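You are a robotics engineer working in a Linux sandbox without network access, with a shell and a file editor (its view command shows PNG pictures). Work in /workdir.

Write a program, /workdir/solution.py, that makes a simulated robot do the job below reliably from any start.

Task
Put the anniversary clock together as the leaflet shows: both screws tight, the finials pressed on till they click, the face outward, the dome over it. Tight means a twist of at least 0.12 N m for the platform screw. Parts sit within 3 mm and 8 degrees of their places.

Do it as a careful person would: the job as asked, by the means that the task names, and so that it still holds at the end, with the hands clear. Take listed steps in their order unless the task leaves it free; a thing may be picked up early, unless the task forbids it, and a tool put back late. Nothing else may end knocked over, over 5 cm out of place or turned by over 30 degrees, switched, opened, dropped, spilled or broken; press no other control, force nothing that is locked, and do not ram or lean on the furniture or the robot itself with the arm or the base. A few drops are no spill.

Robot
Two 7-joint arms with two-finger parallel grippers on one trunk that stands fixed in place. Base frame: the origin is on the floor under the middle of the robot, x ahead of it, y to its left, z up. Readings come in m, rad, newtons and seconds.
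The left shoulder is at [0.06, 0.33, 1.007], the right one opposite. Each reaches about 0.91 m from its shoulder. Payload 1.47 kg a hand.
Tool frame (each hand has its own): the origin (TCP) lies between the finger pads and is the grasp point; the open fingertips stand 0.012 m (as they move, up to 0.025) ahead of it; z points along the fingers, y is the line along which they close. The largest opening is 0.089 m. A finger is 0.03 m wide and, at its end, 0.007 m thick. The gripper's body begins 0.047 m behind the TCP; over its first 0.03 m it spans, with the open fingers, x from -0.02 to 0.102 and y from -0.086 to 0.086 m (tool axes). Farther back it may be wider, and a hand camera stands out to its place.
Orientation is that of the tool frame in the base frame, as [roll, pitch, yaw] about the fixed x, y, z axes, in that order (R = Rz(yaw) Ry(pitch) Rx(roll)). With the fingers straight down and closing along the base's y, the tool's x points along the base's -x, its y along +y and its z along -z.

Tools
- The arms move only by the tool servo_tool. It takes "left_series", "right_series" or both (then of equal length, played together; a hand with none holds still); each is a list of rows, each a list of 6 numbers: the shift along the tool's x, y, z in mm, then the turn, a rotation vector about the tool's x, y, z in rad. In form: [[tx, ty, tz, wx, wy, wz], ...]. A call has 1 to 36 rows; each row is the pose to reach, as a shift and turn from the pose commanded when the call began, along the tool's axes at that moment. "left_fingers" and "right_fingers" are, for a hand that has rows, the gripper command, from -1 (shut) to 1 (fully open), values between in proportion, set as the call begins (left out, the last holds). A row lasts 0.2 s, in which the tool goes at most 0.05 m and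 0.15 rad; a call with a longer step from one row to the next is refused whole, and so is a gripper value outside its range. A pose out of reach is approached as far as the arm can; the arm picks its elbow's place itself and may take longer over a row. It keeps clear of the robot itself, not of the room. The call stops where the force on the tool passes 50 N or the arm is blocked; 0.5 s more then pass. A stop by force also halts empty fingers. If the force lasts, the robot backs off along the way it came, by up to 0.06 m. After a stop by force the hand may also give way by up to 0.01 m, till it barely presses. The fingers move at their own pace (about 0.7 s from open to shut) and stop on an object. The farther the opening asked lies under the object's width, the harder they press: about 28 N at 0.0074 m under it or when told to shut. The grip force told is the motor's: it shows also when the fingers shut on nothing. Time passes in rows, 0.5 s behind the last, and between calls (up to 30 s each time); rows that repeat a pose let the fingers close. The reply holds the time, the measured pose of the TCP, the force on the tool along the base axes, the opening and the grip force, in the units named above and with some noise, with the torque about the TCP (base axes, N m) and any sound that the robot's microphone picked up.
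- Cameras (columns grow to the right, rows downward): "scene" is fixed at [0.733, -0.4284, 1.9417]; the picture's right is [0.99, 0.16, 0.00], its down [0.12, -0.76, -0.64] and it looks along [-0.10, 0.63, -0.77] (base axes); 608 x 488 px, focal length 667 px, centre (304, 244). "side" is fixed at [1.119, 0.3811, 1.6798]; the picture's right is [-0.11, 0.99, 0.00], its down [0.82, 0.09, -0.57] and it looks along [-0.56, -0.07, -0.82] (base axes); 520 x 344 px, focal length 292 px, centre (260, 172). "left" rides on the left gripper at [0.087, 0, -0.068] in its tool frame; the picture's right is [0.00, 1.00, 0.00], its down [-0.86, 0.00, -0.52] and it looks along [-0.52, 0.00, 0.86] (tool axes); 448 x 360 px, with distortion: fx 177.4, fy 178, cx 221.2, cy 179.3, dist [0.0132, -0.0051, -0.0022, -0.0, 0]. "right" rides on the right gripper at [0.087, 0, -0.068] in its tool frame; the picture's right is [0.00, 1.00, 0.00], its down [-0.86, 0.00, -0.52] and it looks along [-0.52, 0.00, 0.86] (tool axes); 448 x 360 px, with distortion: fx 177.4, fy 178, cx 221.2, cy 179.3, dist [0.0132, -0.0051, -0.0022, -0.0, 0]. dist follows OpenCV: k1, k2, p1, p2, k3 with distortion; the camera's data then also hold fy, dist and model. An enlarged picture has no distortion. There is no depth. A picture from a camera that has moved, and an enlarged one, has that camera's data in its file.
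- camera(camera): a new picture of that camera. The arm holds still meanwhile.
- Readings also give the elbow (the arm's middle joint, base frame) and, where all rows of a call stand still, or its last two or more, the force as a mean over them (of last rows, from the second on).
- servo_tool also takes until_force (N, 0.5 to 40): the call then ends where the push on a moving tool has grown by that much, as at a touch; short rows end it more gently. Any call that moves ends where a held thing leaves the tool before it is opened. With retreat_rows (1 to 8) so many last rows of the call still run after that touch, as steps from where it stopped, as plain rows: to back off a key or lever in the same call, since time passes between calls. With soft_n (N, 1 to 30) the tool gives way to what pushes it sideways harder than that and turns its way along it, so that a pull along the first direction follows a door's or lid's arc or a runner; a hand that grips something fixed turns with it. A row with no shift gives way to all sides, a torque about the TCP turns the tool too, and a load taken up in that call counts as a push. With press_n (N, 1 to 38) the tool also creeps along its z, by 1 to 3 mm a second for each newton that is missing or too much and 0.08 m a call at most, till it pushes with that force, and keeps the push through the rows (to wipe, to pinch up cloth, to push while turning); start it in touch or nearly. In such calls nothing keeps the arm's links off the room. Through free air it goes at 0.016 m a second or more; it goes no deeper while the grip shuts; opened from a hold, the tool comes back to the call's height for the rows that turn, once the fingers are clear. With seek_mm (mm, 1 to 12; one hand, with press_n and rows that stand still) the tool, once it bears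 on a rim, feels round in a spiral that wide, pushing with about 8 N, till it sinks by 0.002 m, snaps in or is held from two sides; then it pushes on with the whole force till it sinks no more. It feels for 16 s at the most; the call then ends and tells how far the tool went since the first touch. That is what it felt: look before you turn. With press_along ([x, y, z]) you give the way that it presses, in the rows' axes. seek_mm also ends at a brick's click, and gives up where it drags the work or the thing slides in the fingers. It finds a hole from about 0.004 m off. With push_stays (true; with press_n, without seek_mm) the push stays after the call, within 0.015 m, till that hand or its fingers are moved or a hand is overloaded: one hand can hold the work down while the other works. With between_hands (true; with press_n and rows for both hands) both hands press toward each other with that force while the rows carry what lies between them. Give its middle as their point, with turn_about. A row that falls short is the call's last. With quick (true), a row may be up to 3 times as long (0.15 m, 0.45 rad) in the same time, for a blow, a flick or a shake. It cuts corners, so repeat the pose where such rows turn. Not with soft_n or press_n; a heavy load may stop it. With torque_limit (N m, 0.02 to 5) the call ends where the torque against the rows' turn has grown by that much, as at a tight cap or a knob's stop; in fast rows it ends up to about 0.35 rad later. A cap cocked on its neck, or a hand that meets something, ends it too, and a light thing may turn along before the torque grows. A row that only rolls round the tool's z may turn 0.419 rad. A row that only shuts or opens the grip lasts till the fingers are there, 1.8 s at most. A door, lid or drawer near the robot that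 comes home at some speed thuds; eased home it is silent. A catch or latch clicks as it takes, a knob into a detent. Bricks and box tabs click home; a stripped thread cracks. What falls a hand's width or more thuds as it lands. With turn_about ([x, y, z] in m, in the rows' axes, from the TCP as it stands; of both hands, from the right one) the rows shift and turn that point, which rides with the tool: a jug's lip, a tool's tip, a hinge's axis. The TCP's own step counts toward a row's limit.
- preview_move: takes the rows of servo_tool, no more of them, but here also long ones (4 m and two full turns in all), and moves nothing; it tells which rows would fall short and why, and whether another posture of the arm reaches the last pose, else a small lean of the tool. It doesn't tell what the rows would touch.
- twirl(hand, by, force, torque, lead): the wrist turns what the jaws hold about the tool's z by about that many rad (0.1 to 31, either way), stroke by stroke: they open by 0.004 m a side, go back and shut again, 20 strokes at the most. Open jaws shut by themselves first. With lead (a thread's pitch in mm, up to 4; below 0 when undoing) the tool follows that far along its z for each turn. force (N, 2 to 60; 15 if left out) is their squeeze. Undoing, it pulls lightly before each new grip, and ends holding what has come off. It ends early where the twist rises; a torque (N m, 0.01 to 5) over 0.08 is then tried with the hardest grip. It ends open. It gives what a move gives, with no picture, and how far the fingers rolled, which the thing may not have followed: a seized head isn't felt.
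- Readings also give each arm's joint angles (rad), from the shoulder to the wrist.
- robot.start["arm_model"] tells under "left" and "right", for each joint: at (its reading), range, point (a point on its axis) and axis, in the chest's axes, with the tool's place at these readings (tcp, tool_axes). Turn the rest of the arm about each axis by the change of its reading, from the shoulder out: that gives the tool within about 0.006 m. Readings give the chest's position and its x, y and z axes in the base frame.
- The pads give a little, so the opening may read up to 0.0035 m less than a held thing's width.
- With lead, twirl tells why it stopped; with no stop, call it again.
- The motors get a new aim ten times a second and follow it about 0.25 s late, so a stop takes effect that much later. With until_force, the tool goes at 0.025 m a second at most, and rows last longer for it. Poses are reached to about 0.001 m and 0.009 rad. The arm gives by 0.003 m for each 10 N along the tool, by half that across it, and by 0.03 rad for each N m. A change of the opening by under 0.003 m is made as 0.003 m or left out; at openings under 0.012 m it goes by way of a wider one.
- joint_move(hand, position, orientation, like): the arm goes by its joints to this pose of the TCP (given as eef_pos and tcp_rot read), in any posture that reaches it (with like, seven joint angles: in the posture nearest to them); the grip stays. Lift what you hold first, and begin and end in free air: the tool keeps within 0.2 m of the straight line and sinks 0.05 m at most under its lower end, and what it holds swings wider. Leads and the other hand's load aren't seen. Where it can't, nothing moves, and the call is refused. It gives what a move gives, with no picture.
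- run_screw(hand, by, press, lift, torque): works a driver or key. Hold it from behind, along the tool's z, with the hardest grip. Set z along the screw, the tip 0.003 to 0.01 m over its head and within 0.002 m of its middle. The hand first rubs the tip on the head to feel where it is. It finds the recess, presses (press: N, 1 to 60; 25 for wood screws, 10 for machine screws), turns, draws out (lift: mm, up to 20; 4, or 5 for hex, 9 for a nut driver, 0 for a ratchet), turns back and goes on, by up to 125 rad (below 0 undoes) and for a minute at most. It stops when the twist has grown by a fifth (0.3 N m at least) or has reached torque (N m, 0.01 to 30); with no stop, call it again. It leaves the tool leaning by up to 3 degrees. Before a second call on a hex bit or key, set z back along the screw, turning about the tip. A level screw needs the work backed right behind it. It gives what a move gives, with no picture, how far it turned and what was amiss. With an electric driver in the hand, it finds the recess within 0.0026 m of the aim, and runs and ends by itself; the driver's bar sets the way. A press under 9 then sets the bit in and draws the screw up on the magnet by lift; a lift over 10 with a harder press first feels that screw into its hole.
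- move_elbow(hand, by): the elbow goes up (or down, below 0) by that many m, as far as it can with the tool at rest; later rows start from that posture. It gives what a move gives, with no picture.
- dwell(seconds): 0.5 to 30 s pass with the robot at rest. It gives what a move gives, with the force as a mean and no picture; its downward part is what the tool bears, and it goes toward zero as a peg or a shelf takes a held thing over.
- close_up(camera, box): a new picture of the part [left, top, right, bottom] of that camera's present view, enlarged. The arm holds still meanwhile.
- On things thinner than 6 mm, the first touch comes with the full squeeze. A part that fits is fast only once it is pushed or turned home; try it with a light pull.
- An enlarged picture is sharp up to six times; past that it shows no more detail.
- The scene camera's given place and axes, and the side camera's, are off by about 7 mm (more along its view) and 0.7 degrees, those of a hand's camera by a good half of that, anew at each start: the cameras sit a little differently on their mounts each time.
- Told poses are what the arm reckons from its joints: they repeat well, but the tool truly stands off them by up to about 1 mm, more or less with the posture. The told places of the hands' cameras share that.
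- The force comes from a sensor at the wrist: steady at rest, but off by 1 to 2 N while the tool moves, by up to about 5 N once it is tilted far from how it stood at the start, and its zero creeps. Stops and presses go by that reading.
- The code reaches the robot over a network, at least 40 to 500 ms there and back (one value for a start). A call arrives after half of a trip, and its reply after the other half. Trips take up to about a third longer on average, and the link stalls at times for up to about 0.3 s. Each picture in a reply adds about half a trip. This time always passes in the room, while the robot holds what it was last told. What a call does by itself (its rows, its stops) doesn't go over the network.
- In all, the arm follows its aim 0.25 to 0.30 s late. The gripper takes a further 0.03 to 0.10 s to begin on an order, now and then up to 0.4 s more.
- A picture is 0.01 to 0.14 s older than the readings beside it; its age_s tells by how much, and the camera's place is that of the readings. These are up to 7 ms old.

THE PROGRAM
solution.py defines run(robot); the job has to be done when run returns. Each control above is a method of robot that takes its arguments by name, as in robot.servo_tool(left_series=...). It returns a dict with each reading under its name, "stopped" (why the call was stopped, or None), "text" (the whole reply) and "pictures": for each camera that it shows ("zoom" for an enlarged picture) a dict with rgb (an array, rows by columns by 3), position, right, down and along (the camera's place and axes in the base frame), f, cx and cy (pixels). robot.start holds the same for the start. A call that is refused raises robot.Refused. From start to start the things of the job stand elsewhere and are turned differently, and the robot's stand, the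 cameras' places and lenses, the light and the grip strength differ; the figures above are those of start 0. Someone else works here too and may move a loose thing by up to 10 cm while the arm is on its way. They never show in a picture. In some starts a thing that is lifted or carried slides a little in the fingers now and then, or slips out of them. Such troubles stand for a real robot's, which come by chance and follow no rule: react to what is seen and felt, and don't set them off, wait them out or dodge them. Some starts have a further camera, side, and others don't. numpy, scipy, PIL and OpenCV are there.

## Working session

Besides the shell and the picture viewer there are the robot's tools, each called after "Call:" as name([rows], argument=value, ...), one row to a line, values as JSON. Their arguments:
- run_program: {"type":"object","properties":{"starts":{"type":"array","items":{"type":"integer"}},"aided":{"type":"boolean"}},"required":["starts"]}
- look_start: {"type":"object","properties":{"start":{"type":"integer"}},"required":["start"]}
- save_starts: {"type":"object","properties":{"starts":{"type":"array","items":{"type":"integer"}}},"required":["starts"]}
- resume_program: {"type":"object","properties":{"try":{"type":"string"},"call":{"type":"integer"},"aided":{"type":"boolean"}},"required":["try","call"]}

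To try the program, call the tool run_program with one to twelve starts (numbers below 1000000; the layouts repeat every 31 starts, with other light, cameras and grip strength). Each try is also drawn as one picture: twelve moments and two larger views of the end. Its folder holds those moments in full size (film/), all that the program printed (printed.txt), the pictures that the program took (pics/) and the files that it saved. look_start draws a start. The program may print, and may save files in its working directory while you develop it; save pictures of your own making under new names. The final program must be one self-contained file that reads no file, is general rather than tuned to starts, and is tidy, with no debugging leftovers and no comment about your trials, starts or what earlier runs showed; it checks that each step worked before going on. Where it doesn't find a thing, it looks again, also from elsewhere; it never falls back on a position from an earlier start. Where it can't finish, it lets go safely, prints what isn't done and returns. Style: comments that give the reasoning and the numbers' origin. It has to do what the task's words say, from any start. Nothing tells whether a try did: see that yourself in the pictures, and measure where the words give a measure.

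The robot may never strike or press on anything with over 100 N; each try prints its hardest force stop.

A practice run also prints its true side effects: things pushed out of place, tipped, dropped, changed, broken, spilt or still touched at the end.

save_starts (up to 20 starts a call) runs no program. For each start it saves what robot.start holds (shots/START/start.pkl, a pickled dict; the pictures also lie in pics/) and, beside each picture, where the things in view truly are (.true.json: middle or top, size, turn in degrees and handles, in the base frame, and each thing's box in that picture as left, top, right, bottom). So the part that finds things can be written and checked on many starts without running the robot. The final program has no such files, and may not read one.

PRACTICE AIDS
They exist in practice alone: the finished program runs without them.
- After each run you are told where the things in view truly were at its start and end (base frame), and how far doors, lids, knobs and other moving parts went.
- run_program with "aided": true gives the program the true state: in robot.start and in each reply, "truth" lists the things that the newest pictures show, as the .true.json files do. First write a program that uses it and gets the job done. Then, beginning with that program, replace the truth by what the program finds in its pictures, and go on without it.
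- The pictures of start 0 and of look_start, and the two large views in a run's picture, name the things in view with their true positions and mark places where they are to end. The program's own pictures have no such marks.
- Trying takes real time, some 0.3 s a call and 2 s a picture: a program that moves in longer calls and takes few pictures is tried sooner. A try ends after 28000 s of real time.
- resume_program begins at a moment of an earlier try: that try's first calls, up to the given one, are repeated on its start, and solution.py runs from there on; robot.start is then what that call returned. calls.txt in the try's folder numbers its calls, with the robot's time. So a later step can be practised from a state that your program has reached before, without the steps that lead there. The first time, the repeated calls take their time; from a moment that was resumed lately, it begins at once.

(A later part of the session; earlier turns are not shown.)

```bash
cd /workdir && cat src/h_hands.py
```

```text
# ---------------------------------------------------------------- looking, picking up and putting down

class Hands:
    def __init__(self, robot):
        self.robot, self.link = robot, Link(robot)
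        self.arms = [Arm(self.link, name) for name in HANDS]
        self.lens = {name: robot.start["pictures"][name] for name in HANDS}
        self.world = None

    # ------------------------------------------------------------ moving

    def room(self, arm, but=()):
        return Room(self.world, [*but, *(arm.held or ())[:1]])

    def move(self, arm, *stations, **options):
        why = arm.go(*stations, **options)
        if why:
            raise Trouble(f"the {arm.name} arm stopped: {why}")

    def unwind(self, arm):
        """A hand may start turned farther than the plans allow: turn it a little way back."""
        wound = arm.reading("joint angles")[6] * -np.sign(arm.shoulder[1])
        arm.play([arm.aim @ turn(z=-np.sign(wound) * a) for a in np.arange(0.1, 0.8, 0.1)], FULL_OPENING)

    def park(self, arm):
        """Out of the other arm's way: above everything, and as far to its own side as the walls allow."""
        room, side = self.room(arm), np.sign(arm.shoulder[1])
        rests = [arm.posed(arm.shoulder + 0.43 * level(side * bearing) + 0.07 * UP, -UP, 0) for bearing in (0.2, 0, -0.2)]
        if all(norm(arm.pose[:3, 3] - rest[:3, 3]) > 0.02 for rest in rests):
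            rest = max(rests, key=lambda T: min(room.free(arm, T, arm.opening), 0.015))
            self.move(arm, *route(arm, room, arm.pose, rest, arm.opening))

    def travel(self, arm, goal, *then, opening=None):
        for other in self.arms:
            if other is not arm:
                self.park(other)
        widest = max(arm.opening, opening or 0)
        self.move(arm, *route(arm, self.room(arm), arm.pose, goal, widest), *then, opening=opening)

    # ------------------------------------------------------------ pictures

    def enlarged(self, arm, centre, half):
        """An undistorted picture of a part of the hand camera's field: its centre and half its height in pixels."""
        size = np.array(self.lens[arm.name]["rgb"].shape[1::-1])
        half = np.clip(half, size[1] / 12, size[1] / 2) * size / size[1]
        centre = np.clip(centre, half, size - half)
        box = [int(round(v)) for v in (*(centre - half), *(centre + half))]
        return self.robot.close_up(camera=arm.name, box=box)["pictures"]["zoom"]

    def view(self, arm, picture):
        view = View(picture, arm.eye)
        view.hidden_by = [(fingers(arm.opening), view.tool)]
        return view

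    def snap(self, arm, point, radius):
        lens = self.lens[arm.name]
        x, y, z = apply(inv(arm.pose @ CAMERA_MOUNT @ arm.eye.offset), point)
        scale = lens["f"] / max(z, 0.03)
        centre = np.array([lens["cx"] + x * scale, lens["cy"] + y * scale])
        return self.view(arm, self.enlarged(arm, centre, radius * scale * np.hypot(1, np.hypot(x, y) / z)))

    def panorama(self, arm):
        """The hand camera's field above the fingers, three times as sharp, from six enlarged pictures."""
        lens, whole = self.lens[arm.name], None
        height, width = lens["rgb"].shape[:2]
        for place in itertools.product((1 / 6, 3 / 6, 5 / 6), (1 / 6, 3 / 6)):
            tile = self.enlarged(arm, np.multiply(place, (width, height)), height / 6 + 3)
            whole = whole or dict(tile, rgb=np.zeros((2 * height, 3 * width, 3), np.uint8),
                                  **{key: 3 * lens[key] for key in ("f", "cx", "cy")})
            s = whole["f"] / tile["f"]
            to_whole = np.array([[s, 0, whole["cx"] - s * tile["cx"]], [0, s, whole["cy"] - s * tile["cy"]]])
            cv2.warpAffine(tile["rgb"], to_whole, (3 * width, 2 * height), whole["rgb"], borderMode=cv2.BORDER_TRANSPARENT)
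        return self.view(arm, whole)

    def vantage(self, arm, point, radius, earlier=(), distance=None, slant=0.6, bearings=(0, -0.35)):
        """A pose from which the camera sees a place freely, and from another side than the earlier views.

        About 35 degrees off the vertical is best: from straight above, flat brass glares white.
        """
        room, out = self.room(arm), azimuth(point - arm.shoulder)
        tools = np.array([arm.posed(point, np.sin(lean) * level(out + side) - np.cos(lean) * UP, twist)
                          for lean, side in [(0, 0)] + list(itertools.product((0.3, 0.55, 0.8, 1.05), (-1, -0.5, 0, 0.5, 1)))
                          for twist in np.arange(-2.4, 2.5, 0.4)])
        options = []
        for far, bearing in itertools.product((1, 1.25, 1.6, 2.1), bearings):
            way = far * (distance or max(0.15, 0.09 + 1.3 * radius))
            T = tools.copy()
            T[:, :3, 3] = point - T[:, :3, :3] @ apply(CAMERA_MOUNT, way * np.array([0, np.sin(bearing), np.cos(bearing)]))
            sight = (T @ CAMERA_MOUNT)[:, :3, 3] - point
            sight /= lengths(sight)[:, None]
            cost = (arm.strain(T) + 2 * np.abs(np.arccos(sight[:, 2]) - slant) + 1.5 * (far - 1)
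                    + 0.5 * lengths(T[:, :3, 3] - arm.pose[:3, 3]))
            cost[(T[:, 2, :3] @ hand_shape(FULL_OPENING)[1].T).min(1) + T[:, 2, 3] < self.world.unseen] = np.inf
            for view in earlier:
                cost += 3 * np.maximum(0.8 - np.arccos(np.clip(sight @ unit(view.pose[:3, 3] - point), -1, 1)), 0)
            options += [(c, pose, s, way) for c, pose, s in zip(cost, T, sight) if np.isfinite(c)]
        best = np.inf, None
        for cost, T, sight, way in sorted(options, key=lambda option: option[0]):
            if cost >= best[0]:
                break
            along = (room.coarse - point) @ sight
            aside = lengths(room.coarse - point - np.outer(along, sight))
            cost += 2 * ((along > radius + 0.008) & (along < way) & (aside < min(radius, 0.02) + 0.006)).any()
            if cost < best[0] and room.free(arm, T, FULL_OPENING if arm.held is None else arm.opening) > 0.015:
                best = cost, T
        if best[1] is None:
            raise Trouble("no place to look from")
        return best[1]

    def look(self, arm, point, radius, earlier=(), margin=0.012, **wishes):
        self.travel(arm, self.vantage(arm, point, radius, earlier, **wishes), opening=None if arm.held else FULL_OPENING)
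        return self.snap(arm, point, radius + margin)

    def refit(self, thing, views, prior=FREE, reach=3 * MM, pose=None):
        """The thing's pose by these views, and how much of its outline they bear out."""
        others = self.world.near(thing.middle, thing.solid.radius + 0.06, [thing] + [a.held[0] for a in self.arms if a.held])
        return fit(thing.solid, thing.pose if pose is None else pose, views, prior, others, reach)

    # ------------------------------------------------------------ picking up and putting down

    def pick(self, plan, thing, views):
        arm, grip = plan.arm, plan.grip
        spin = inv(thing.pose) @ plan.taken
        self.travel(arm, backed(plan.taken @ grip.pose, 0.04),
                    backed(plan.taken @ grip.pose, 0.022), opening=grip.width + plan.spare + 0.01)
        # A last look, for someone may have moved it meanwhile.
        view = self.snap(arm, thing.middle, thing.solid.radius + 0.008)
        pose, share = self.refit(thing, views + [view], self.resting_belief(thing.pose))
        _, there = self.refit(thing, [view], belief([3e-4] * 3 + [0.02] * 3), MM, pose)
        self.note("last look", thing, pose, [view], share, there)
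        if there < 0.3:
            raise Trouble(f"the {thing.kind.name} is no longer where it was")
        thing.pose = pose
        goal = pose @ spin @ grip.pose
        self.move(arm, backed(goal, 0.02), backed(goal, 0.012), opening=grip.width + plan.spare, step=0.008)
        self.move(arm, goal, step=3 * MM, until_force=6)
        arm.grip(max(grip.width - 0.008, 0))
        self.note("grip", thing.kind.name, grip.width, arm.opening, to_row(inv(goal) @ arm.pose) * 1000)
        if abs(arm.opening - grip.width) > 2 * MM:
            raise Trouble(f"the fingers closed to {arm.opening / MM:.1f} mm on the {thing.kind.name}")
        # The pads centre the part and square it up; only its place and lean in their plane stay as they were.
        at_point = inv(grip.pose) @ shift(*grip.point)
        at_point[:3, :3] = np.eye(3)
        error = to_row(inv(at_point) @ inv(arm.pose) @ pose @ spin @ grip.pose @ at_point) * [1, 0, 1, 0, 1, 0]
        arm.held, arm.plan = (thing, at_point @ from_row(error) @ inv(at_point) @ inv(grip.pose)), plan
        self.move(arm, backed(arm.aim, 0.012), backed(arm.aim, 0.04), step=0.012)

    @staticmethod
    def resting_belief(pose):
        return FLAT if abs(pose[2, 2]) > 0.99999 else FREE

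    def pads(self, arm):
        """The tool's axes at the pinched place, in the held part's frame."""
        pose = arm.held[1]
        return inv(pose) @ shift(*apply(pose, arm.plan.grip.point))

    def in_hand(self, arm):
        """Look at the held part, and allow for any slide in the fingers."""
        (thing, pose), pads = arm.held, self.pads(arm)
        if abs(arm.opening - arm.plan.grip.width) > 2.5 * MM:
            raise Trouble(f"the {thing.kind.name} has slipped")
        view = self.snap(arm, apply(arm.pose @ pose, thing.solid.middle), thing.solid.radius + 0.008)
        prior, reach = belief([6e-4, 2e-4, 15e-4, 0.008, 0.03, 0.008], pads), 1.5 * MM + 0.04 * thing.solid.radius
        best = 0.0, None
        # One view shows little of a slide along its line of sight, so a slide has to fit clearly better.
        for x, z, lean in ((0, 0, 0), (0, 3, 0), (0, -3, 0), (0, 6, 0), (3, 0, 0), (-3, 0, 0), (0, 0, 0.12), (0, 0, -0.12)):
            slid = view.tool @ pose @ pads @ shift(x * MM, 0, z * MM) @ turn(y=lean) @ inv(pads)
            seen, share = self.refit(thing, [view], prior, reach, slid)
            best = max(best, (share - 0.08 * bool(x or z or lean), seen), key=lambda pair: pair[0])
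            if best[0] > 0.8:
                break
        share, seen = best
        if share < 0.25:
            raise Trouble(f"the {thing.kind.name} does not sit in the fingers as it was taken")
        self.note("in hand", thing, seen, [view], share, to_row(inv(pads) @ inv(pose) @ inv(view.tool) @ seen @ pads) * 1000)
        arm.held = thing, inv(view.tool) @ seen

    def let_go(self, arm):
        (thing, pose), arm.held = arm.held, None
        thing.pose = arm.pose @ pose
        arm.grip(max(arm.plan.grip.width, arm.opening) + LET_GO_BY)
        self.move(arm, backed(arm.aim, 0.01), backed(arm.aim, 0.04), step=0.015)

    def set_down(self, arm, pose, look=True):
        def tool(height):
            return raised(pose @ inv(arm.held[1]), height)

        self.travel(arm, tool(0.03), tool(0.014))
        if look:
            self.in_hand(arm)
        self.move(arm, tool(0.012))
        why = arm.go(tool(-0.003), step=1.5 * MM, until_force=3)
        self.note("set down", bool(why), (arm.pose[:3, 3] - tool(0)[:3, 3]) * 1000)
        self.let_go(arm)

    def free_hands(self):
        """After a trouble: put back what a hand still holds, and get the fingers up and away from the work."""
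        for arm in self.arms:
            with contextlib.suppress(Trouble):
                if arm.held:
                    self.set_down(arm, arm.plan.taken, look=False)
            with contextlib.suppress(Trouble):
                if arm.held:    # no way back: let it down where it is
                    arm.go(raised(arm.aim, self.world.table - arm.aim[2, 3]), step=4 * MM, until_force=3)
                    self.let_go(arm)
            with contextlib.suppress(Trouble):
                if arm.aim[2, 3] < self.world.table + 0.22:
                    arm.held = None
                    arm.grip(arm.opening + OPEN_BY)
                    arm.go(backed(arm.aim, 0.04), step=0.01)

    def note(self, *what):
        pass


# ---------------------------------------------------------------- taking stock

DESK = 0.74     # a desk's usual height; only for the first search, after which it is measured
TALLEST = 0.27  # the leaflet


class Scout(Hands):
    def __init__(self, robot):
        super().__init__(robot)
        self.base, self.cradle, self.vantages, self.sightings = None, None, {}, []

    def glance(self):
        """Find the boards roughly, with all cameras as they stand."""
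        pictures = self.robot.start["pictures"]
        for _ in range(3):
            poses = find_boards([View(picture, Eye()) for picture in pictures.values()], DESK + BOARD_THICK)
            for arm in self.arms:
                self.unwind(arm)
            if poses:
                self.world = World(DESK)
                self.world.boards = [Thing(solid, T) for solid, T in zip((LEFT_BOARD, RIGHT_BOARD), poses)]
                return
            pictures = {name: self.robot.camera(camera=name)["pictures"][name] for name in pictures}
        raise Trouble("the two boards are nowhere to be seen")

    def nearer_arm(self, point):
        return min(self.arms, key=lambda arm: norm(arm.shoulder - point))

    def sight_fingers(self, arm, opening):
        """The fingers are the camera's best yardstick: they stand at a known place, right where the work is."""
        arm.grip(opening)
        view = self.snap(arm, apply(arm.pose, [0, 0, 0.008]), opening / 2 + 0.022)
        (solid, pose), view.hidden_by = view.hidden_by[0], []
        self.sightings.append(Sighting(solid, pose, belief([1e-5] * 6), [view]))

    def overview(self, afresh):
        """Two panoramas of each third of the table; afresh, from other sides than the last ones."""
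        views, thirds = [], [apply(self.world.centre, [along, 0.02, 0]) for along in (-0.28, 0, 0.28)]
        for k in sorted(range(3), key=lambda k: min(norm(thirds[k] - arm.pose[:3, 3]) for arm in self.arms)):
            arm, earlier = self.nearer_arm(thirds[k]), self.vantages.get(k, [])[-2:] if afresh else []
            for opening in (0.05, 0.02):
                vantage = self.vantage(arm, thirds[k], 0.02, earlier, distance=0.42, slant=0.4, bearings=(-0.25,))
                self.travel(arm, vantage, opening=FULL_OPENING)
                views.append(self.panorama(arm))
                earlier.append(views[-1])
                if k not in self.vantages:
                    self.sight_fingers(arm, opening)
            self.vantages[k] = earlier
        return views

    def measure_boards(self, views):
        world = self.world
        poses = find_boards(views, world.table + BOARD_THICK) or [board.pose for board in world.boards]
        prior = belief([0.02, 0.02, 1e-4 if self.base else 0.02, 1e-3, 1e-3, 0.1])
        if self.base:
            for board, pose in zip(world.boards, poses):
                board.pose = fit(board.solid, pose, views, prior, reach=0.012, rounds=6)[0]
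            return
        boards = [Sighting(board.solid, pose, prior, views) for board, pose in zip(world.boards, poses)]
        calibrate(boards, 0.014)
        self.sightings += boards
        calibrate(self.sightings, 0.006)
        # A board's dark side blends with its edge, which makes it seem a millimetre lower than it is.
        self.set_table(np.mean([board.pose[2, 3] for board in boards]) + MM - BOARD_THICK, boards)
        around = np.vstack([apply(board.pose, 1.15 * board.solid.cloud) for board in boards])
        for eye in {view.eye for view in views}:
            samples = [view.tones[..., 2][tuple(pixels[view.inside(pixels)].astype(int).T[::-1])]
                       for view in views if view.eye is eye for pixels in [view.project(around)]]
            eye.table_red = np.percentile(np.concatenate(samples), 40)

    def set_table(self, height, boards):
        self.world.table = height
        for board, seen in zip(self.world.boards, boards):
            board.pose = raised(seen.pose, height + BOARD_THICK - seen.pose[2, 3])

    def measure_base(self, base):
        """Three close views of the base settle the table's height and the rest of the camera's offset."""
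        arm, views = self.nearer_arm(base.middle), []
        for _ in range(3):
            views.append(self.look(arm, base.middle, 0.075, views))
        prior = belief([0.005, 0.005, 0.005, 1e-3, 1e-3, 0.1])
        pose, share = self.refit(base, views, prior, pose=upright(base.pose))
        if share < 0.4:
            raise Trouble("the base is not where it was")
        self.sightings.append(Sighting(BASE, pose, prior, views))
        calibrate(self.sightings, 2 * MM)
        base.pose = self.sightings[-1].pose
        self.set_table(base.pose[2, 3], self.sightings[-3:-1])
        self.base = base

    def survey(self, afresh=False):
        """Find anew where everything is; only what is already fitted on the base is kept."""
        world = self.world
        world.unseen = world.table + TALLEST + 0.01
        views = self.overview(afresh)
        self.measure_boards(views)
        coarse = Search(world, views, world.centre[:3, 3], 0.7, 4 * MM)
        world.top = coarse.table_top()
        coarse.keep_to(world.top)
        for board in world.boards:
            coarse.explain(board)
        world.scenery = list(filter(None, [coarse.leaflet()])) or world.scenery
        world.parts = [thing for thing in world.parts if thing.host]
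        search = Search(world, views, world.centre[:3, 3], 0.6, 1.5 * MM)
        search.keep_to(world.top)
        for thing in world.boards + world.scenery:
            search.explain(thing, 2 * MM if thing in world.boards else 8 * MM)

        base = next(search.parts([KINDS["base"]]), None)
        if self.base:
            if base:    # of its two like halves, the same one as before
                pose = min(upright(base.pose) @ spins(2), key=lambda T: angle(T[:3, 0], self.base.pose[:3, 0]))
                world.shift_with_load(self.base, raised(pose, world.table - pose[2, 3]))
            base = self.base
        elif not base:
            raise Trouble("the base is nowhere to be seen")
        world.parts.append(base)
        for thing in world.parts:
            search.explain(thing)
        dome = search.dome()
        small = [kind for name, kind in KINDS.items() if name not in ("base", "dome")]
        for thing in itertools.chain(filter(None, [dome]), search.parts(small)):
            world.parts.append(thing)
            search.explain(thing)
        self.note("survey", views)
        if not dome or not world.scenery:
            raise Trouble("the dome or the leaflet is nowhere to be seen")
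        world.unseen = 0.0
        if not self.base:
            self.measure_base(base)

    def loose(self, kind):
        return [thing for thing in self.world.parts if thing.kind is kind and not thing.host]

    def examine(self, arm, thing):
        """Settle a part's pose from two sides, trying the other ways of lying that look alike from afar."""
        kind, views = thing.kind, []
        for _ in range(2):
            views.append(self.look(arm, thing.middle, thing.solid.radius, views))
        middle = self.refit(thing, views, reach=4 * MM)[0] @ shift(*thing.solid.middle)
        rivals = [middle @ shift(*-thing.solid.middle), thing.pose]
        if kind.name in ("weight", "screw"):
            rivals += [shift(*middle[:3, 3] - apply(T, thing.solid.middle)) @ T for T in rough_poses(kind, 3)]
        elif kind.name in ("face", "movement"):
            rivals.append(middle @ turn(z=np.pi) @ shift(*-thing.solid.middle))
        pose, share = max((self.refit(thing, views, self.resting_belief(T), 1.5 * MM, T) for T in rivals),
                          key=lambda fitted: fitted[1])
        # A part that stands nearly upright stands quite upright, unless that fits clearly worse.
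        sign = np.sign(pose[2, 2])
        if abs(pose[2, 2]) > 0.99:
            about = shift(*apply(pose, thing.solid.middle))
            level_pose = about @ swing(sign * pose[:3, 2], UP) @ inv(about) @ pose
            level_pose, level_share = self.refit(thing, views, FLAT, MM, level_pose)
            if level_share > share - 0.04:
                pose, share = level_pose, level_share
        self.note("examine", thing, pose, views, share)
        if share < 0.4:
            raise Trouble(f"the {kind.name} is not where it was")
        thing.pose = pose
        return views
```

```bash
cd /workdir && cat src/i_job.py; cat dev/dbg.py dev/p1.py dev/build.py dev/off.py
```

```text
# ---------------------------------------------------------------- the job

class Seat:
    """Where a part goes on its host (mm), and how far above that place it meets its socket, pin or rod."""

    def __init__(self, name, host, place, entry):
        self.kind, self.host, self.offset, self.entry = KINDS[name], host, shift(*np.array(place) * MM), entry * MM
        self.thing = None


def leaflet_steps():
    platform = PLINTH + PILLAR_HEIGHT
    return [Seat("pendulum", "base", (0, 0, PLINTH), 7),
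            *[Seat("weight", "pendulum", (x * ARM_PIN, y * ARM_PIN, ARM_TOP), 13.3)
              for x, y in ((1, 1), (-1, -1), (1, -1), (-1, 1))],
            *[Seat("pillar", "base", (s * ROD, 0, PLINTH), ROD_TOP - PLINTH) for s in SIDES],
            Seat("platform", "base", (0, 0, platform), ROD_TOP - platform),
            *[Seat("screw", "base", (s * ROD, 0, platform + PLATFORM_THICK - SHANK), SHANK) for s in SIDES],
            Seat("movement", "platform", (0, 0, PLATFORM_THICK), 8.3),
            *[Seat("finial", "movement", (s * 17, 2, CASE_TOP), 6.5) for s in SIDES],
            Seat("face", "movement", (0, -13, 3), 18.3),
            Seat("dome", "base", (0, 0, LEDGE), 152)]


def laid_level(thing):
    """The same pose for a round part, spun so that its y axis is level: pads then close level on it too."""
    T = thing.pose
    if thing.kind.round and abs(T[2, 2]) < 0.9995:
        return frame(T[:3, 3], T[:3, 2], UP)
    return T


class Job(Hands):
    def __init__(self, robot):
        super().__init__(robot)
        self.seats, self.fitted = leaflet_steps(), {}

    def goal(self, seat):
        return self.fitted[seat.host].pose @ seat.offset

    def examine(self, arm, thing):
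        views = []
        for _ in range(2):
            views.append(self.look(arm, thing.middle, thing.solid.radius, views))
        pose, share = self.refit(thing, views, reach=4 * MM)
        pose, share = self.refit(thing, views, reach=1.5 * MM, pose=pose)
        self.note("examine", thing, pose, views, share)
        if share < 0.5:
            raise Trouble(f"the {thing.kind.name} is not where it was")
        thing.pose = pose
        return views

    # ------------------------------------------------------------ planning

    def takes(self, arm, thing, grips):
        return Stances(arm, self.room(arm, [thing]), grips, laid_level(thing) @ thing.kind.symmetry, 0.04, OPEN_BY)

    def puts(self, arm, thing, seat):
        grips = [g for g in seat.kind.grips if seat.kind.name != "screw" or g.axial and g.width < 0.01]
        turns = spins(2) if seat.kind.name == "movement" else seat.kind.symmetry
        return Stances(arm, self.room(arm, [thing]), grips, self.goal(seat) @ turns, seat.entry + 0.025, LET_GO_BY)

    def spots(self, thing, arms):
        """Free, flat places between the boards' outer corners, where these arms work at ease; and their costs."""
        world, radius = self.world, thing.solid.radius
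        corners = np.vstack([apply(b.pose, b.solid.pieces[0].points)[:, :2] for b in world.boards])
        x, y = (np.arange(low, high, 0.01) for low, high in zip(corners.min(0), corners.max(0)))
        places = np.array(list(itertools.product(x, y, [0])))
        rim = ConvexHull(corners).equations
        places = places[(places[:, :2] @ rim[:, :2].T + rim[:, 2]).max(1) < -radius]
        places[:, 2] = world.ground(places)
        points = Room(world, [thing]).fine
        room = cKDTree(points[:, :2]).query(places[:, :2])[0] - radius
        tall = cKDTree(points[points[:, 2] > world.table + 0.05, :2]).query(places[:, :2])[0]
        cost = 10 * np.maximum(0.04 - room, 0) + 8 * np.maximum(0.11 - tall, 0) + np.where(room < 0.006, np.inf, 0)
        for arm in arms:
            cost += 12 * np.maximum(lengths((places - arm.shoulder)[:, :2]) - 0.65, 0)
        cost += 0.5 * lengths(places - thing.middle)
        chosen = []
        for i in np.argsort(cost):
            if len(chosen) < 6 and np.isfinite(cost[i]) and all(norm(places[i] - places[k]) > 0.035 for k in chosen):
                chosen.append(i)
        return places[chosen], cost[chosen]

    def staging_plan(self, arm, thing, fitter):
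        """Set the part down in a handier rest, or at least at a handier place."""
        kind = thing.kind
        now, off = kind.nearest_rest(thing.pose)
        rests = [(rest, 2.5 * k) for k, rest in enumerate(kind.rests[:now + 1])]
        if kind.name == "screw" and now == 2:
            # Too far over to be righted in one go; let go at 65 degrees, it falls onto shank and flange.
            rests.append((kind.resting(65), 3.0))
        places, costs = self.spots(thing, {arm, fitter})
        options = [(shift(*place) @ yaw @ rest, cost + more + 4 * (rest is kind.rests[now] and off < 0.05
                                                                     and norm(place - thing.middle) < 0.07))
                   for place, cost in zip(places, costs) for rest, more in rests for yaw in ROUND]
        if not options:
            return Plan()
        poses, costs = map(np.array, zip(*options))
        plan = best_plan(self.takes(arm, thing, kind.grips),
                         Stances(arm, self.room(arm, [thing]), kind.grips, poses, 0.03, LET_GO_BY, costs))
        plan.staged = True
        return plan

    def plan(self, arms, thing, seat):
        """Straight to its seat if that is nearly as easy as the seat allows; else by way of a second grip."""
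        puts = {arm: self.puts(arm, thing, seat) for arm in self.arms}
        ideal = cheapest(best_plan(put) for put in puts.values())
        if ideal.arm is None:
            raise Trouble(f"no hand can get to the {seat.kind.name}'s place")
        plan = cheapest(best_plan(self.takes(arm, thing, puts[arm].grips), puts[arm]) for arm in arms)
        if plan.cost > ideal.cost + 1.5:
            detour = cheapest(self.staging_plan(arm, thing, ideal.arm) for arm in arms)
            if detour.cost + ideal.cost + 1.0 < plan.cost:
                plan = detour
        self.note("plan", seat.kind.name, ideal.arm.name, ideal.cost, plan.arm and plan.arm.name, plan.cost, plan.staged,
                  plan.grip and to_row(inv(plan.grip.pose)) * 1000)
        if plan.arm is None:
            raise Trouble(f"no hand can take the {seat.kind.name} as it lies")
        return plan

    def bring(self, thing, seat):
        """One carry: to the seat, or to a place for a better grip."""
        arm = self.plan(self.arms, thing, seat).arm
        views = self.examine(arm, thing)
        plan = self.plan([arm], thing, seat)
        self.pick(plan, thing, views)
        if plan.staged:
            self.set_down(plan)
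        else:
            self.insert(plan, seat)

    # ------------------------------------------------------------ fitting

    def measure_host(self, arm, seat):
        """Fit the base, and the part that this seat is on, in the held part's own view."""
        base, host = self.fitted["base"], self.fitted[seat.host]
        load = [(arm.held[0].solid, arm.pose @ arm.held[1])]
        view = self.snap(arm, apply(base.pose, [0, 0, 0.035]), 0.085)
        view.hidden_by += load
        pose, share = self.refit(base, [view], belief([0.002, 0.002, 3e-4, 1e-3, 1e-3, 0.03]))
        self.note("base", base, pose, [view], share, to_row(inv(base.pose) @ pose) * 1000)
        if share < 0.4:
            raise Trouble("the base is not where it was")
        self.world.shift_with_load(base, pose)
        if host is not base:
            view = self.snap(arm, apply(host.pose, host.solid.middle * [1, 1, 0.7]), host.solid.radius * 0.85)
            view.hidden_by += load
            pose, share = self.refit(host, [view], belief([6e-4, 6e-4, 2e-4, 0.003, 0.003, 0.06]), 2.5 * MM)
            self.note("host", host, pose, [view], share, to_row(inv(host.pose) @ pose) * 1000)
            self.world.shift_with_load(host, pose)

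    def aim_at(self, arm, seat, solid):
        """Correct the clock's place by a close look at a small feature on this seat."""
        base, feature = self.fitted["base"], Thing(solid, self.goal(seat))
        view = self.snap(arm, feature.middle, 0.015)
        view.hidden_by += [(arm.held[0].solid, view.tool @ arm.held[1])]
        pose, share = fit(solid, feature.pose, [view], belief([0.002, 0.002, 1e-5, 1e-4, 1e-4, 1e-4]), reach=2 * MM)
        self.note("aim", feature, pose, [view], share, (pose - feature.pose)[:3, 3] * 1000)
        if share < 0.4:
            raise Trouble("the screw's place is not where it was")
        self.world.shift_with_load(base, shift(*(pose - feature.pose)[:3, 3]) @ base.pose)

    def line_up(self, arm, goal):
        """Come straight down to a pose. The joints stick by up to 0.7 mm, but hardly sideways after such a move."""
        for _ in range(4):
            self.move(arm, raised(goal, 0.008), goal, step=0.008)
            off = apply(arm.pose, arm.held[1][:3, 3]) - apply(goal, arm.held[1][:3, 3])
            self.note("line up", off * 1000)
            if norm(off[:2]) < 0.35 * MM:
                break

    def insert(self, plan, seat):
        arm, grip, thing = plan.arm, plan.grip, plan.arm.held[0]
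        spin = inv(self.goal(seat)) @ plan.put

        def tool(height):
            return raised(self.goal(seat) @ spin @ inv(arm.held[1]), height)

        self.travel(arm, tool(seat.entry + 0.025), tool(seat.entry + 0.012))
        self.in_hand(arm, grip)
        self.measure_host(arm, seat)
        if seat.kind.name == "screw":
            self.aim_at(arm, seat, ROD_END)
        self.line_up(arm, tool(seat.entry + 0.003))
        {"screw": self.start_screw, "finial": self.press_finial}.get(seat.kind.name, self.lower)(arm, seat, tool)
        self.let_go(arm, grip, 0.04)
        thing.host, seat.thing = self.fitted[seat.host], thing
        thing.pose = self.goal(seat) @ spin
        self.fitted[thing.kind.name] = thing
        if seat.kind.name == "screw":
            self.run_down(arm, seat)

    def lower(self, arm, seat, tool):
        """Down onto the seat: gently, then firmly enough for a chamfer to guide the part, then feeling round."""
        def short_by():
            return (arm.pose[:3, 3] - tool(0)[:3, 3])[2]

        for force in (4, 10):
            poses = [arm.aim]
            for height, step in ((seat.entry - 0.004, 1.2 * MM), (0.002, 5 * MM), (-0.003 - 0.0003 * force, MM)):
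                if height < short_by() - MM:
                    poses += arm.between(poses[-1], tool(height), step)
            why = arm.play(poses[1:], until_force=force)
            self.note("lowered", bool(why), (arm.pose[:3, 3] - tool(0)[:3, 3]) * 1000, arm.reading("force"))
            if short_by() < 1.3 * MM:
                return
        why = arm.play([arm.aim] * 2, press_n=8, seek_mm=3, press_along=[float(v) for v in -arm.pose[2, :3]])
        self.note("sought", why, (arm.pose[:3, 3] - tool(0)[:3, 3]) * 1000, arm.reading("force"))
        if short_by() > 1.3 * MM:
            raise Trouble(f"the {seat.kind.name} does not go down")



    def press_finial(self, arm, seat, tool):
        for force in (4, 10, 20, 30, 38):
            why = arm.go(tool(-0.004 - 0.0003 * force), step=MM, until_force=force if force == 4 else 10)
            self.note("pressed", bool(why), (arm.pose[:3, 3] - tool(0)[:3, 3]) * 1000, arm.reading("force"), self.link.reply.get("heard"))
            if self.link.reply.get("heard"):
                break

    # ------------------------------------------------------------ the screws

    def start_screw(self, arm, seat, tool):
        """Stand the screw in the mouth of its rod; it goes in by a millimetre or so, and must then be turned."""
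        why = arm.go(tool(-0.001), step=0.8 * MM, until_force=3)
        self.note("stood", bool(why), (arm.pose[:3, 3] - tool(0)[:3, 3]) * 1000, arm.reading("force"))

    def run_down(self, arm, seat):
        """Turn the screw with the fingertips till its flange meets the platform."""
        top = apply(self.goal(seat), [0, 0, SHANK * MM])
        along = self.goal(seat)[:3, 0]
        T = min((frame(top, -UP, s * along) for s in SIDES), key=lambda T: abs(arm.twist(T)))

        def tool(height, opening):
            return raised(T, height + fingertip(opening))

        # The head's straight flank is only 2 mm high, so the tips first feel for the platform beside it.
        self.move(arm, tool(0.02, 0.018), tool(0.012, 0.018), opening=0.018)
        self.move(arm, tool(0.004, 0.018), step=0.004)
        why = arm.go(tool(-0.003, 0.018), step=0.8 * MM, until_force=2)
        floor = (arm.pose[:3, 3] - tool(0, arm.opening)[:3, 3])[2]
        self.note("platform at", bool(why), floor * 1000, arm.opening, arm.reading("force"))
        self.move(arm, tool(floor + 0.01, 0.009), tool(floor + 0.0034, 0.009), step=0.004)
        arm.grip(0)
        self.note("head", arm.opening, (arm.pose[:3, 3] - tool(floor, arm.opening)[:3, 3]) * 1000, arm.reading("force"))
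        for _ in range(7):
            why = arm.use("twirl", hand=arm.name, by=2 * np.pi, lead=0.8, force=20, torque=0.05)
            self.note("twirled", why, arm.opening, (arm.pose[:3, 3] - tool(floor, 0.009)[:3, 3]) * 1000, arm.twist(arm.pose))
            if why:
                break
        arm.grip(0.018)
        self.move(arm, raised(arm.aim, 0.01), raised(arm.aim, 0.04), step=0.015)

    def driver_plan(self, arm, driver, seats):
        grips = [g for g in driver.kind.grips if g.pose[2, 0] > 0]
        room = self.room(arm, [driver])
        return best_plan(self.takes(arm, driver, grips),
                         *[Strokes(arm, room, grips, raised(self.goal(seat), 0.006) @ ROUND, 0.012, 0) for seat in seats])

    def tighten(self, driver):
        seats = [seat for seat in self.seats if seat.kind.name == "screw"]
        arm = cheapest(self.driver_plan(arm, driver, seats) for arm in self.arms).arm
        views = self.examine(arm, driver)
        plan = self.driver_plan(arm, driver, seats)
        self.pick(plan, driver, views)
        for seat, start in zip(seats, plan.poses[1:]):
            self.drive(plan, seat, start)
        plan.put = plan.taken
        self.set_down(plan)

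    def load_on_tip(self, arm, readings):
        """Force and torque at the driver's tip in the tool's axes, in which the sensor's bias stays the same."""
        loads = []
        for k in range(readings):
            if k:
                self.link.call("dwell", seconds=0.5)
            force, torque = (arm.reading(key) @ arm.pose[:3, :3] for key in ("force", "ft_torque"))
            loads.append(np.r_[force, torque - np.cross(arm.held[1][:3, 3], force)])
        self.note("loads", np.array(loads)[:, 3:] @ arm.held[1][:3, 2])
        return np.mean(loads, axis=0)

    def drive(self, plan, seat, start):
        arm = plan.arm
        spin = inv(raised(self.goal(seat), 0.006)) @ start

        def tool(height, turned=0.0):
            return raised(self.goal(seat) @ spin @ turn(z=-turned) @ inv(arm.held[1]), SCREW.high[2] + height)

        def twist(readings):
            return (self.load_on_tip(arm, readings) - zero)[3:] @ arm.held[1][:3, 2]

        self.travel(arm, tool(0.03), tool(0.012))
        self.in_hand(arm, plan.grip)
        self.aim_at(arm, seat, SCREW)
        for stroke in range(4):
            self.line_up(arm, tool(0.003))
            zero = self.load_on_tip(arm, 5)
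            arm.go(tool(-0.006), step=MM, until_force=4)
            down, tip = [float(v) for v in -arm.pose[2, :3]], [float(v) for v in arm.held[1][:3, 3]]
            for k in range(15):
                rows = [[0, 0, 0] + [v * a for v in down] for a in (0.04, 0.08, 0.12)]
                arm.use("servo_tool", **{f"{arm.name}_series": rows}, press_n=9, press_along=down, turn_about=tip,
                        push_stays=True)
                self.note("stroke", k, (apply(arm.pose, tip) - apply(self.goal(seat), [0, 0, SCREW.high[2]])) * 1000)
                tight = twist(1) > 0.2 and twist(4) > 0.25
                if tight:
                    break
            self.move(arm, raised(arm.aim, 0.006), raised(arm.aim, 0.016), step=0.004)
            if tight:
                return
        raise Trouble("the screw does not get tight")
import pickle, time, traceback
np.set_printoptions(suppress=True, linewidth=200, precision=2)
def overlay(view,items,others=()):
    im=view.rgb[:,:,::-1].copy()
    for solid,T in items:
        pl,n,wi,wo=outline(view,solid,T,others,4)
        for p,w in zip(view.project(apply(T,pl)),wi):
            cv2.circle(im,(int(round(p[0]*16)),int(round(p[1]*16))),8,(255,0,255) if w==BRASS else (0,0,255),-1,cv2.LINE_AA,4)
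    return im
class Counted:
    def __init__(s,r): s.r=r; s.n=globals().get('CALL0',0); s.start=r.start; s.Refused=r.Refused; s.truth=r.start.get('truth')
    def __getattr__(s,k):
        f=getattr(s.r,k)
        def g(**a):
            s.n+=1; out=f(**a)
            if out.get('truth'): s.truth=out['truth']
            if k not in('close_up','servo_tool','camera','dwell'): print('   #%d'%s.n,k,a,'->',{q:v for q,v in out.items() if not q.startswith(('left','right','chest','text','pictures','truth'))})
            elif out.get('heard') or (out.get('stopped') and 'until_force' not in a): print('   #%d'%s.n,k,'heard',out.get('heard'),'stopped',out.get('stopped'))
            return out
        return g
class Noting:
    def note(self,tag,*a):
        if len(a)>=3 and isinstance(a[0],Thing):
            th,T,views=a[:3]; nm=th.kind.name if th.kind else 'board'
            others=self.world.near(th.middle,th.solid.radius+.06,[th]+[x.held[0] for x in self.arms if x.held])
            for k,v in enumerate(views):
                f='n%04d_%s_%s%d'%(self.robot.n,tag.replace(' ',''),nm,k)
                cv2.imwrite(f+'.jpg',overlay(v,[(th.solid,T)],others))
                if globals().get('KEEP'): pickle.dump(dict(rgb=v.rgb,f=v.f,c=v.centre,told=v.told,off=v.eye.offset,T=T,T0=th.pose,name=nm,w=[x.opening for x in self.arms if x.eye is v.eye],world=self.state()),open(f+'.pkl','wb'))
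            a=(nm,(apply(T,th.solid.middle)*1000).round(1),'tilt %.1f'%np.degrees(angle(T[:3,2],UP)))+a[3:]
        print('#%d t=%.0f'%(self.robot.n,self.link.reply['t']),tag,*[round(x,4) if isinstance(x,float) else x for x in a])
    def state(self):
        P=self.world.parts
        return dict(n=self.robot.n,table=self.world.table,boards=[b.pose for b in self.world.boards],scenery=[b.pose for b in self.world.scenery],parts=[(p.kind.name,p.pose,P.index(p.host) if p.host else None) for p in P],
          seats=[P.index(s.thing) if s.thing else None for s in self.seats],fitted={k:P.index(v) for k,v in self.fitted.items()},eyes=[(a.eye.offset,0) for a in self.arms],
          lens={h:{k:self.lens[h][k] for k in('f','cx','cy')} for h in HANDS})
    def save(self,name): pickle.dump(self.state(),open('s%04d_%s.pkl'%(self.robot.n,name),'wb'))
    def restore(self,s):
        W=self.world=World(s['table']); W.boards=[Thing(b,T) for b,T in zip((LEFT_BOARD,RIGHT_BOARD),s['boards'])]; W.scenery=[Thing(LEAFLET,T) for T in s['scenery']]
        P=W.parts=[part(n,T) for n,T,h in s['parts']]
        for p,(n,T,h) in zip(P,s['parts']): p.host=None if h is None else P[h]
        for q,i in zip(self.seats,s['seats']): q.thing=None if i is None else P[i]
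        self.fitted={k:P[i] for k,i in s['fitted'].items()}
        for a,(o,g) in zip(self.arms,s['eyes']): a.eye.offset=o
def begin(cls,robot):
    r=Counted(robot); s=pickle.loads(STATE) if 'STATE' in globals() else None
    if s: r.n=globals().get("CALL0",s["n"]); r.start=dict(r.start); r.start['pictures']={h:dict(s['lens'][h],rgb=np.zeros((360,448,3),np.uint8)) for h in HANDS}
    j=cls(r)
    if s: j.restore(s)
    return j,s
NAMES={'clock base':'base','pendulum':'pendulum','pendulum weight':'weight','pillar':'pillar','platform':'platform','clock movement':'movement','clock face':'face','clear dome':'dome','platform screw':'screw','finial':'finial'}
class Dev(Noting,Job):
    def truths(j):
        tr=[]
        for c in ('scene','side','left','right'):
            try: t=j.robot.camera(camera=c)['truth']
            except j.robot.Refused: continue
            t=t['things'] if isinstance(t,dict) else t
            tr+=[x for x in t if not any(x['name']==y['name'] and norm(np.array(x['centre'])-y['centre'])<.003 for y in tr)]
        return tr
    def relocate(j,th):
        ps=[p for p in j.world.parts if p.kind is th.kind and p is not th]
        new=[t for t in j.truths() if NAMES.get(t['name'])==th.kind.name and all(norm((p.middle-t['centre'])[:2])>.006 for p in ps)]
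        print('relocate',th.kind.name,[(t['centre'],t['tilt']) for t in new]); t=min(new,key=lambda t:norm(th.middle-t['centre'])); c=np.array(t['centre'])
        th.pose=shift(*(c-th.middle))@th.pose
        arm=min(j.arms,key=lambda a:norm(a.shoulder-c)); views=[]
        for _ in range(2): views.append(j.look(arm,c,th.solid.radius,views))
        best=0,None
        for a in (np.arange(12)*np.pi/6 if t['tilt'] else [0]):
            for b in ([0] if th.kind.round else np.radians(t['yaw']+np.array([0,90,180,270]))):
                T=shift(*c)@turn(*(level(a)*np.radians(t['tilt'])))@turn(z=b)@shift(*-th.solid.middle)
                T,sh=j.refit(th,views,pose=T)
                if sh>best[0]: best=sh,T
        th.pose=best[1]; j.note('relocated',th,th.pose,views,best[0])
def from_truth(j):
    W=j.world=World(.74); R=turn(z=-np.pi/2)
    W.boards=[Thing(LEFT_BOARD,shift(.6792,.3896,.748)@R),Thing(RIGHT_BOARD,shift(.6798,-.2198,.748)@R)]
def run(robot):
    j,s=begin(Dev,robot); seats(j,SEATS)
def seats(j,ks):
    for k in ks:
        seat=j.seats[k]
        th=next((p for p in j.world.parts if p.kind is seat.kind and not p.host),None)
        for n in range(6):
            if seat.thing: break
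            j.save('seat%d'%k)
            try: j.bring(th,seat)
            except Trouble as e:
                print('TROUBLE',e)
                if 'left the tool' not in str(e) and 'where it was' not in str(e): raise
                for a in j.arms:
                    if a.held: a.held=None; a.go(raised(a.aim,.05),opening=a.opening+.02)
                j.relocate(th)
    j.save('end')
import glob,sys,pickle,base64
src=''.join(open(f).read() for f in sorted(glob.glob('/workdir/src/*.py'))).rstrip()+'\n'
for f in sys.argv[1:]:
    if f.endswith('.pkl'): src+='\nimport pickle,base64\nSTATE=base64.b64decode(%r)\n'%base64.b64encode(open(f,'rb').read())
    elif '=' in f: src+='\n'+f+'\n'
    else: src+='\n\n'+open(f).read()
compile(src,'solution.py','exec'); open('/workdir/solution.py','w').write(src); print(len(src.splitlines()),'lines')
exec(open('/workdir/dev/tools.py').read()); load(); exec(open('/workdir/dev/dbg.py').read().replace('def overlay','def overlay2').replace('overlay(v','overlay2(v'))
class Dev(Noting,Job): pass
class FakeRobot:
    """goes wherever it is told; no contacts"""
    Refused=RuntimeError
    def __init__(s,start=1): s.start=pk('/workdir/shots/%d/start.pkl'%start); s.n=0; s.r={k:v for k,v in s.start.items() if k!='pictures'}; s.r['stopped']=None; s.rows=0
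    def pose(s,h):
        T=shift(*s.r[h+'_eef_pos']); T[:3,:3]=Rotation.from_euler('xyz',s.r[h+'_tcp_rot']).as_matrix(); return T
    def servo_tool(s,**a):
        s.n+=1; s.r=dict(s.r)
        for h in HANDS:
            if h+'_series' in a:
                rows=np.array(a[h+'_series']); assert 1<=len(rows)<=36; s.rows+=len(rows); P=[np.eye(4)]+[from_row(r*[MM,MM,MM,1,1,1]) for r in rows]
                for A,B in zip(P,P[1:]): d=to_row(inv(A)@B); assert norm(d[:3])<.05 and norm(d[3:])<.15,d
                T=s.pose(h)@P[-1]; s.r[h+'_eef_pos']=T[:3,3]; s.r[h+'_tcp_rot']=Rotation.from_matrix(T[:3,:3]).as_euler('xyz')
                if h+'_fingers' in a: s.r[h+'_gripper_width']=.0445*(1+a[h+'_fingers'])
        return s.r
def offline(f=None,start=1,cls=None):
    j=(cls or Dev)(FakeRobot(start))
    if f: s=pk(f); j.restore(s.get('world',s))
    return j
```

```bash
cd /workdir && cat src/d_vision.py
```

```text
# ---------------------------------------------------------------- pictures and fitting solids to them

class View:
    """An undistorted picture. told is the camera's pose as the robot gives it; eye.offset corrects it."""

    def __init__(self, picture, eye, hidden_by=()):
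        self.eye, self.hidden_by = eye, list(hidden_by)
        self.f, self.centre = picture["f"], np.array([picture["cx"], picture["cy"]])
        self.told = frame(picture["position"], picture["along"], np.asarray(picture["right"], float))
        self.tool, self.rgb = self.told @ inv(CAMERA_MOUNT), picture["rgb"]
        self.size = np.array(self.rgb.shape[1::-1])
        self.smooth = cv2.GaussianBlur(self.rgb.astype(np.float32), (0, 0), 0.8)
        r, g, b = cv2.split(self.smooth)
        # Ratios, so that shade leaves the two hues alone; the constants keep near-black quiet.
        self.tones = cv2.merge([(g - b) / (g + b + 16), np.log(g + 16) / 4, (r - g) / (r + g + 16)])

    @property
    def pose(self):
        return self.told @ self.eye.offset

    def pixels(self, points):
        """Pixels of points that are given in the camera's frame."""
        return self.centre + self.f * points[..., :2] / np.maximum(points[..., 2:], 1e-3)

    def project(self, points):
        return self.pixels(apply(inv(self.pose), points))

    def rays(self, pixels):
        d = np.c_[(np.atleast_2d(pixels) - self.centre) / self.f, np.ones(len(np.atleast_2d(pixels)))]
        return d / np.linalg.norm(d, axis=1, keepdims=True) @ self.pose[:3, :3].T

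    def on_plane(self, pixels, z):
        rays, origin = self.rays(pixels), self.pose[:3, 3]
        return origin + rays * ((z - origin[2]) / np.minimum(rays[:, 2:], -1e-6))

    def inside(self, pixels, margin=0):
        return ((pixels >= margin) & (pixels <= self.size - 1 - margin)).all(-1)


class Eye:
    """How a camera truly sits on its mount, and how red the bare table looks to it."""

    def __init__(self):
        self.offset, self.table_red = np.eye(4), 0.0


def first_hits(view, pixels, placed):
    """For each pixel the nearest of the (solid, pose) pairs' pieces: its running number, stuff and distance."""
    rays, origin = view.rays(pixels), view.pose[:3, 3]
    depth, stuff = [np.full(len(rays), 1e3)], [NOTHING]
    for solid, T in placed:
        local_origin, local_rays = apply(inv(T), origin), rays @ T[:3, :3]
        # A countersunk mouth lies a little inside its piece, and still shows.
        depth += [p.entry(local_origin, local_rays) - 2 * MM * (p.stuff == HOLE) for p in solid.pieces]
        stuff += [p.stuff for p in solid.pieces]
    nearest = np.argmin(depth, axis=0)
    return nearest - 1, np.array(stuff)[nearest], np.min(depth, axis=0)


def outline(view, solid, T, others, spacing):
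    """Visible points on the borders of a solid's pieces: place, outward normal, stuff within and without."""
    to_camera = inv(view.pose) @ T
    places, normals, owners = [], [], []
    for k, piece in enumerate(solid.pieces):
        uv = view.pixels(apply(to_camera, piece.points))
        ring = cv2.convexHull(uv.astype(np.float32), returnPoints=False)[:, 0]
        after = np.roll(ring, -1)
        sides = uv[after] - uv[ring]
        lengths = np.maximum(np.hypot(*sides.T), 1e-9)
        ends = np.cumsum(lengths)
        s = np.linspace(0, ends[-1], int(np.clip(ends[-1] / spacing, 8, 400)), endpoint=False) + 0.5
        i = np.minimum(np.searchsorted(ends, s), len(ring) - 1)
        share = (1 - (ends[i] - s) / lengths[i])[:, None]
        places.append(piece.points[ring[i]] * (1 - share) + piece.points[after[i]] * share)
        normals.append(sides[i, ::-1] * [1, -1] / lengths[i, None])
        owners.append(np.full(len(s), k))
    places, normals, owners = np.vstack(places), np.vstack(normals), np.concatenate(owners)
    uv = view.pixels(apply(to_camera, places))
    keep = view.inside(uv, 3)
    places, normals, owners, uv = places[keep], normals[keep], owners[keep], uv[keep]
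    n = len(uv)
    piece, stuff, depth = first_hits(view, np.vstack([uv - normals, uv + 2 * normals]),
                                     [(solid, T), *others, *view.hidden_by])
    foreign_in_front = (piece[n:] >= len(solid.pieces)) & (depth[n:] < depth[:n] + 2 * MM)
    shows = (stuff[:n] != stuff[n:]) | (depth[n:] > depth[:n] + 6 * MM) & (piece[n:] >= len(solid.pieces))
    keep = (piece[:n] == owners) & shows & (stuff[:n] != OTHER) & ~foreign_in_front
    return places[keep], normals[keep], stuff[:n][keep], stuff[n:][keep]


def edge_strength(change, within, without):
    """How well each outward change of (yellow, light, red) suits a border between these stuffs."""
    yellow, light, red = change[..., 0], change[..., 1], change[..., 2]
    any_change = np.sqrt(yellow ** 2 + light ** 2 + red ** 2)
    within, without = within[:, None], without[:, None]
    return np.select(
        [within == without, within == HOLE, without == HOLE, within == BRASS, within == BLACK, within == BLUE,
         without == BRASS, (within == WOOD) & (without == BLUE)],
        [any_change / 2, light, -light, -yellow, light, yellow, yellow, -yellow], any_change)


def changes_across(image, uv, normals, steps):
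    """How the image changes along each normal at these steps (pixels), as a mean of three lanes."""
    steps = np.r_[steps[0] - 1, steps, steps[-1] + 1]
    profile = 0
    for aside in (-1.2, 0, 1.2):
        at = (uv + aside * normals[:, ::-1] * [1, -1])[:, None] + steps[:, None] * normals[:, None]
        profile = profile + cv2.remap(image, at.astype(np.float32), None, cv2.INTER_LINEAR,
                                      borderMode=cv2.BORDER_REPLICATE) / 3
    return profile[:, 2:] - profile[:, :-2]


def best_peak(strength, steps, merit):
    """Place (to a fraction of a step) and height of each row's peak of highest merit."""
    a, b, c = strength[:, :-2], strength[:, 1:-1], strength[:, 2:]
    merit = np.where((b >= a) & (b > c), merit[:, 1:-1], 0)
    i, k = np.arange(len(strength)), merit.argmax(1)
    a, b, c = a[i, k], b[i, k], c[i, k]
    fine = np.clip(0.5 * (a - c) / np.minimum(a - 2 * b + c, -1e-9), -0.5, 0.5)
    return steps[1:-1][k] + fine, np.where(merit[i, k] > 0, b, 0)


def find_edges(view, uv, normals, within, without, reach):
    """Offset (pixels, along the normal) and strength of the likeliest edge within reach of each point."""
    steps = np.arange(-reach - 1, reach + 2.0)
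    strength = edge_strength(changes_across(view.tones, uv, normals, steps), within, without)
    # Strong edges count alike (0.08 is a clear one), so that of two the nearer is taken.
    offset, strength = best_peak(strength, steps, np.tanh(strength / 0.08) * np.exp(-0.8 * (steps / reach) ** 2))
    # Ratios draw a blurred edge toward its dark side, so its exact place is taken from the plain
    # colours: for brass from the blue, of which brass has little in light and shade alike.
    steps = np.arange(-3.0, 4.0)
    change = changes_across(view.smooth, uv + offset[:, None] * normals, normals, steps)
    plain = np.where(((within == BRASS) & (without != BRASS))[:, None], change[..., 2], np.linalg.norm(change, axis=2))
    fine, height = best_peak(plain, steps, plain)
    return offset + np.where(height > 4, fine, 0), strength


def edge_equations(view, T, border, reach):
    """Residuals, weights and their derivatives by the solid's pose and by the camera's offset."""
    places, normals, within, without = border
    to_camera = inv(view.pose) @ T
    P = apply(to_camera, places)
    uv = view.pixels(P)
    offset, strength = find_edges(view, uv, normals, within, without, reach)
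    slope = np.c_[normals, -((uv - view.centre) * normals).sum(1) / view.f] * view.f / P[:, 2:]
    local = slope @ to_camera[:3, :3]
    weight = np.clip((strength - 0.012) / 0.04, 0, 1)
    return offset, weight, np.c_[local, np.cross(places, local)], -np.c_[slope, np.cross(P, slope)]


def pixels_per_metre(view, point):
    return view.f / max(apply(inv(view.pose), point)[2], 0.02)


def belief(doubt, axes=np.eye(4)):
    """Inverse covariance of a solid's pose, from doubts (m, rad) in axes that are given in the solid's frame."""
    R, p = axes[:3, :3].T, axes[:3, 3]
    A = np.block([[R, R @ np.cross(np.eye(3), p).T], [np.zeros((3, 3)), R]]) / np.asarray(doubt)[:, None]
    return A.T @ A


FREE = belief([0.005, 0.005, 0.005, 0.3, 0.3, 0.3])
FLAT = belief([0.005, 0.005, 0.005, 1e-3, 1e-3, 0.3])


def weighed_edges(view, T, solid, border, reach, progress):
    """Edge equations of one view, looking less far for edges as the fit goes on.

    All points of a view err together by about 0.06 mm or 0.2 pixels, however many there are.
    """
    scale = pixels_per_metre(view, apply(T, solid.middle))
    far = max(reach * scale, 3)
    span = int(min(far * (3 / far) ** progress, 40))
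    offset, weight, by_pose, by_eye = edge_equations(view, T, border, span)
    found = (np.abs(offset) < max(1.5, 0.25 * MM * scale)) & (weight > 0.15)
    weight = weight / (1 + (offset / (0.3 * span)) ** 2) * 2 / (max(len(weight), 40) * max(0.2, 6e-5 * scale) ** 2)
    return offset, weight, by_pose, by_eye, found


def fit(solid, T, views, prior=FREE, others=(), reach=3 * MM, rounds=4, spacing=5):
    """Move a solid from T till its outline lies on the edges in the views.

    Returns the pose, and the share of the outline that has an edge under it.
    """
    guess, share = T, 0.0
    for k in range(rounds):
        borders = [(v, outline(v, solid, T, others, spacing)) for v in views]
        borders = [(v, b) for v, b in borders if len(b[0]) > 3]
        if not borders:
            return T, 0.0
        for _ in range(3):
            H, g, hits = prior.copy(), -prior @ to_row(inv(guess) @ T), []
            for view, border in borders:
                offset, weight, J, _, found = weighed_edges(view, T, solid, border, reach, k / max(rounds - 1, 1))
                H += J.T @ (J * weight[:, None])
                g += J.T @ (weight * offset)
                hits.append(found)
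            T = T @ from_row(np.linalg.solve(H, g))
            share = float(np.concatenate(hits).mean())
    return T, share


class Sighting:
    """A solid, its pose as far as it is known, and views that show it."""

    def __init__(self, solid, pose, prior, views):
        self.solid, self.pose, self.guess, self.prior, self.views = solid, pose, pose, prior, views


def calibrate(sightings, reach, rounds=6):
    """Fit the cameras' offsets on their mounts together with the poses of things that they saw."""
    eyes = list({view.eye: None for sighting in sightings for view in sighting.views})
    slot = {unknown: np.arange(6 * k, 6 * k + 6) for k, unknown in enumerate(eyes + sightings)}
    mount = belief([0.004, 0.004, 0.006, 0.007, 0.007, 0.007])
    for k in range(rounds):
        H, g = np.zeros((6 * len(slot),) * 2), np.zeros(6 * len(slot))
        for unknown, prior, error in ([(eye, mount, eye.offset) for eye in eyes]
                                      + [(s, s.prior, inv(s.guess) @ s.pose) for s in sightings]):
            H[np.ix_(slot[unknown], slot[unknown])], g[slot[unknown]] = prior, -prior @ to_row(error)
        for s in sightings:
            for view in s.views:
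                border = outline(view, s.solid, s.pose, (), 6)
                if len(border[0]) > 3:
                    offset, weight, by_pose, by_eye, _ = weighed_edges(view, s.pose, s.solid, border, reach,
                                                                       k / (rounds - 1))
                    J, both = np.c_[by_pose, by_eye], np.r_[slot[s], slot[view.eye]]
                    H[np.ix_(both, both)] += J.T @ (J * weight[:, None])
                    g[both] += J.T @ (weight * offset)
        step = np.linalg.solve(H, g)
        for s in sightings:
            s.pose = s.pose @ from_row(step[slot[s]])
        for eye in eyes:
            eye.offset = eye.offset @ from_row(step[slot[eye]])
```

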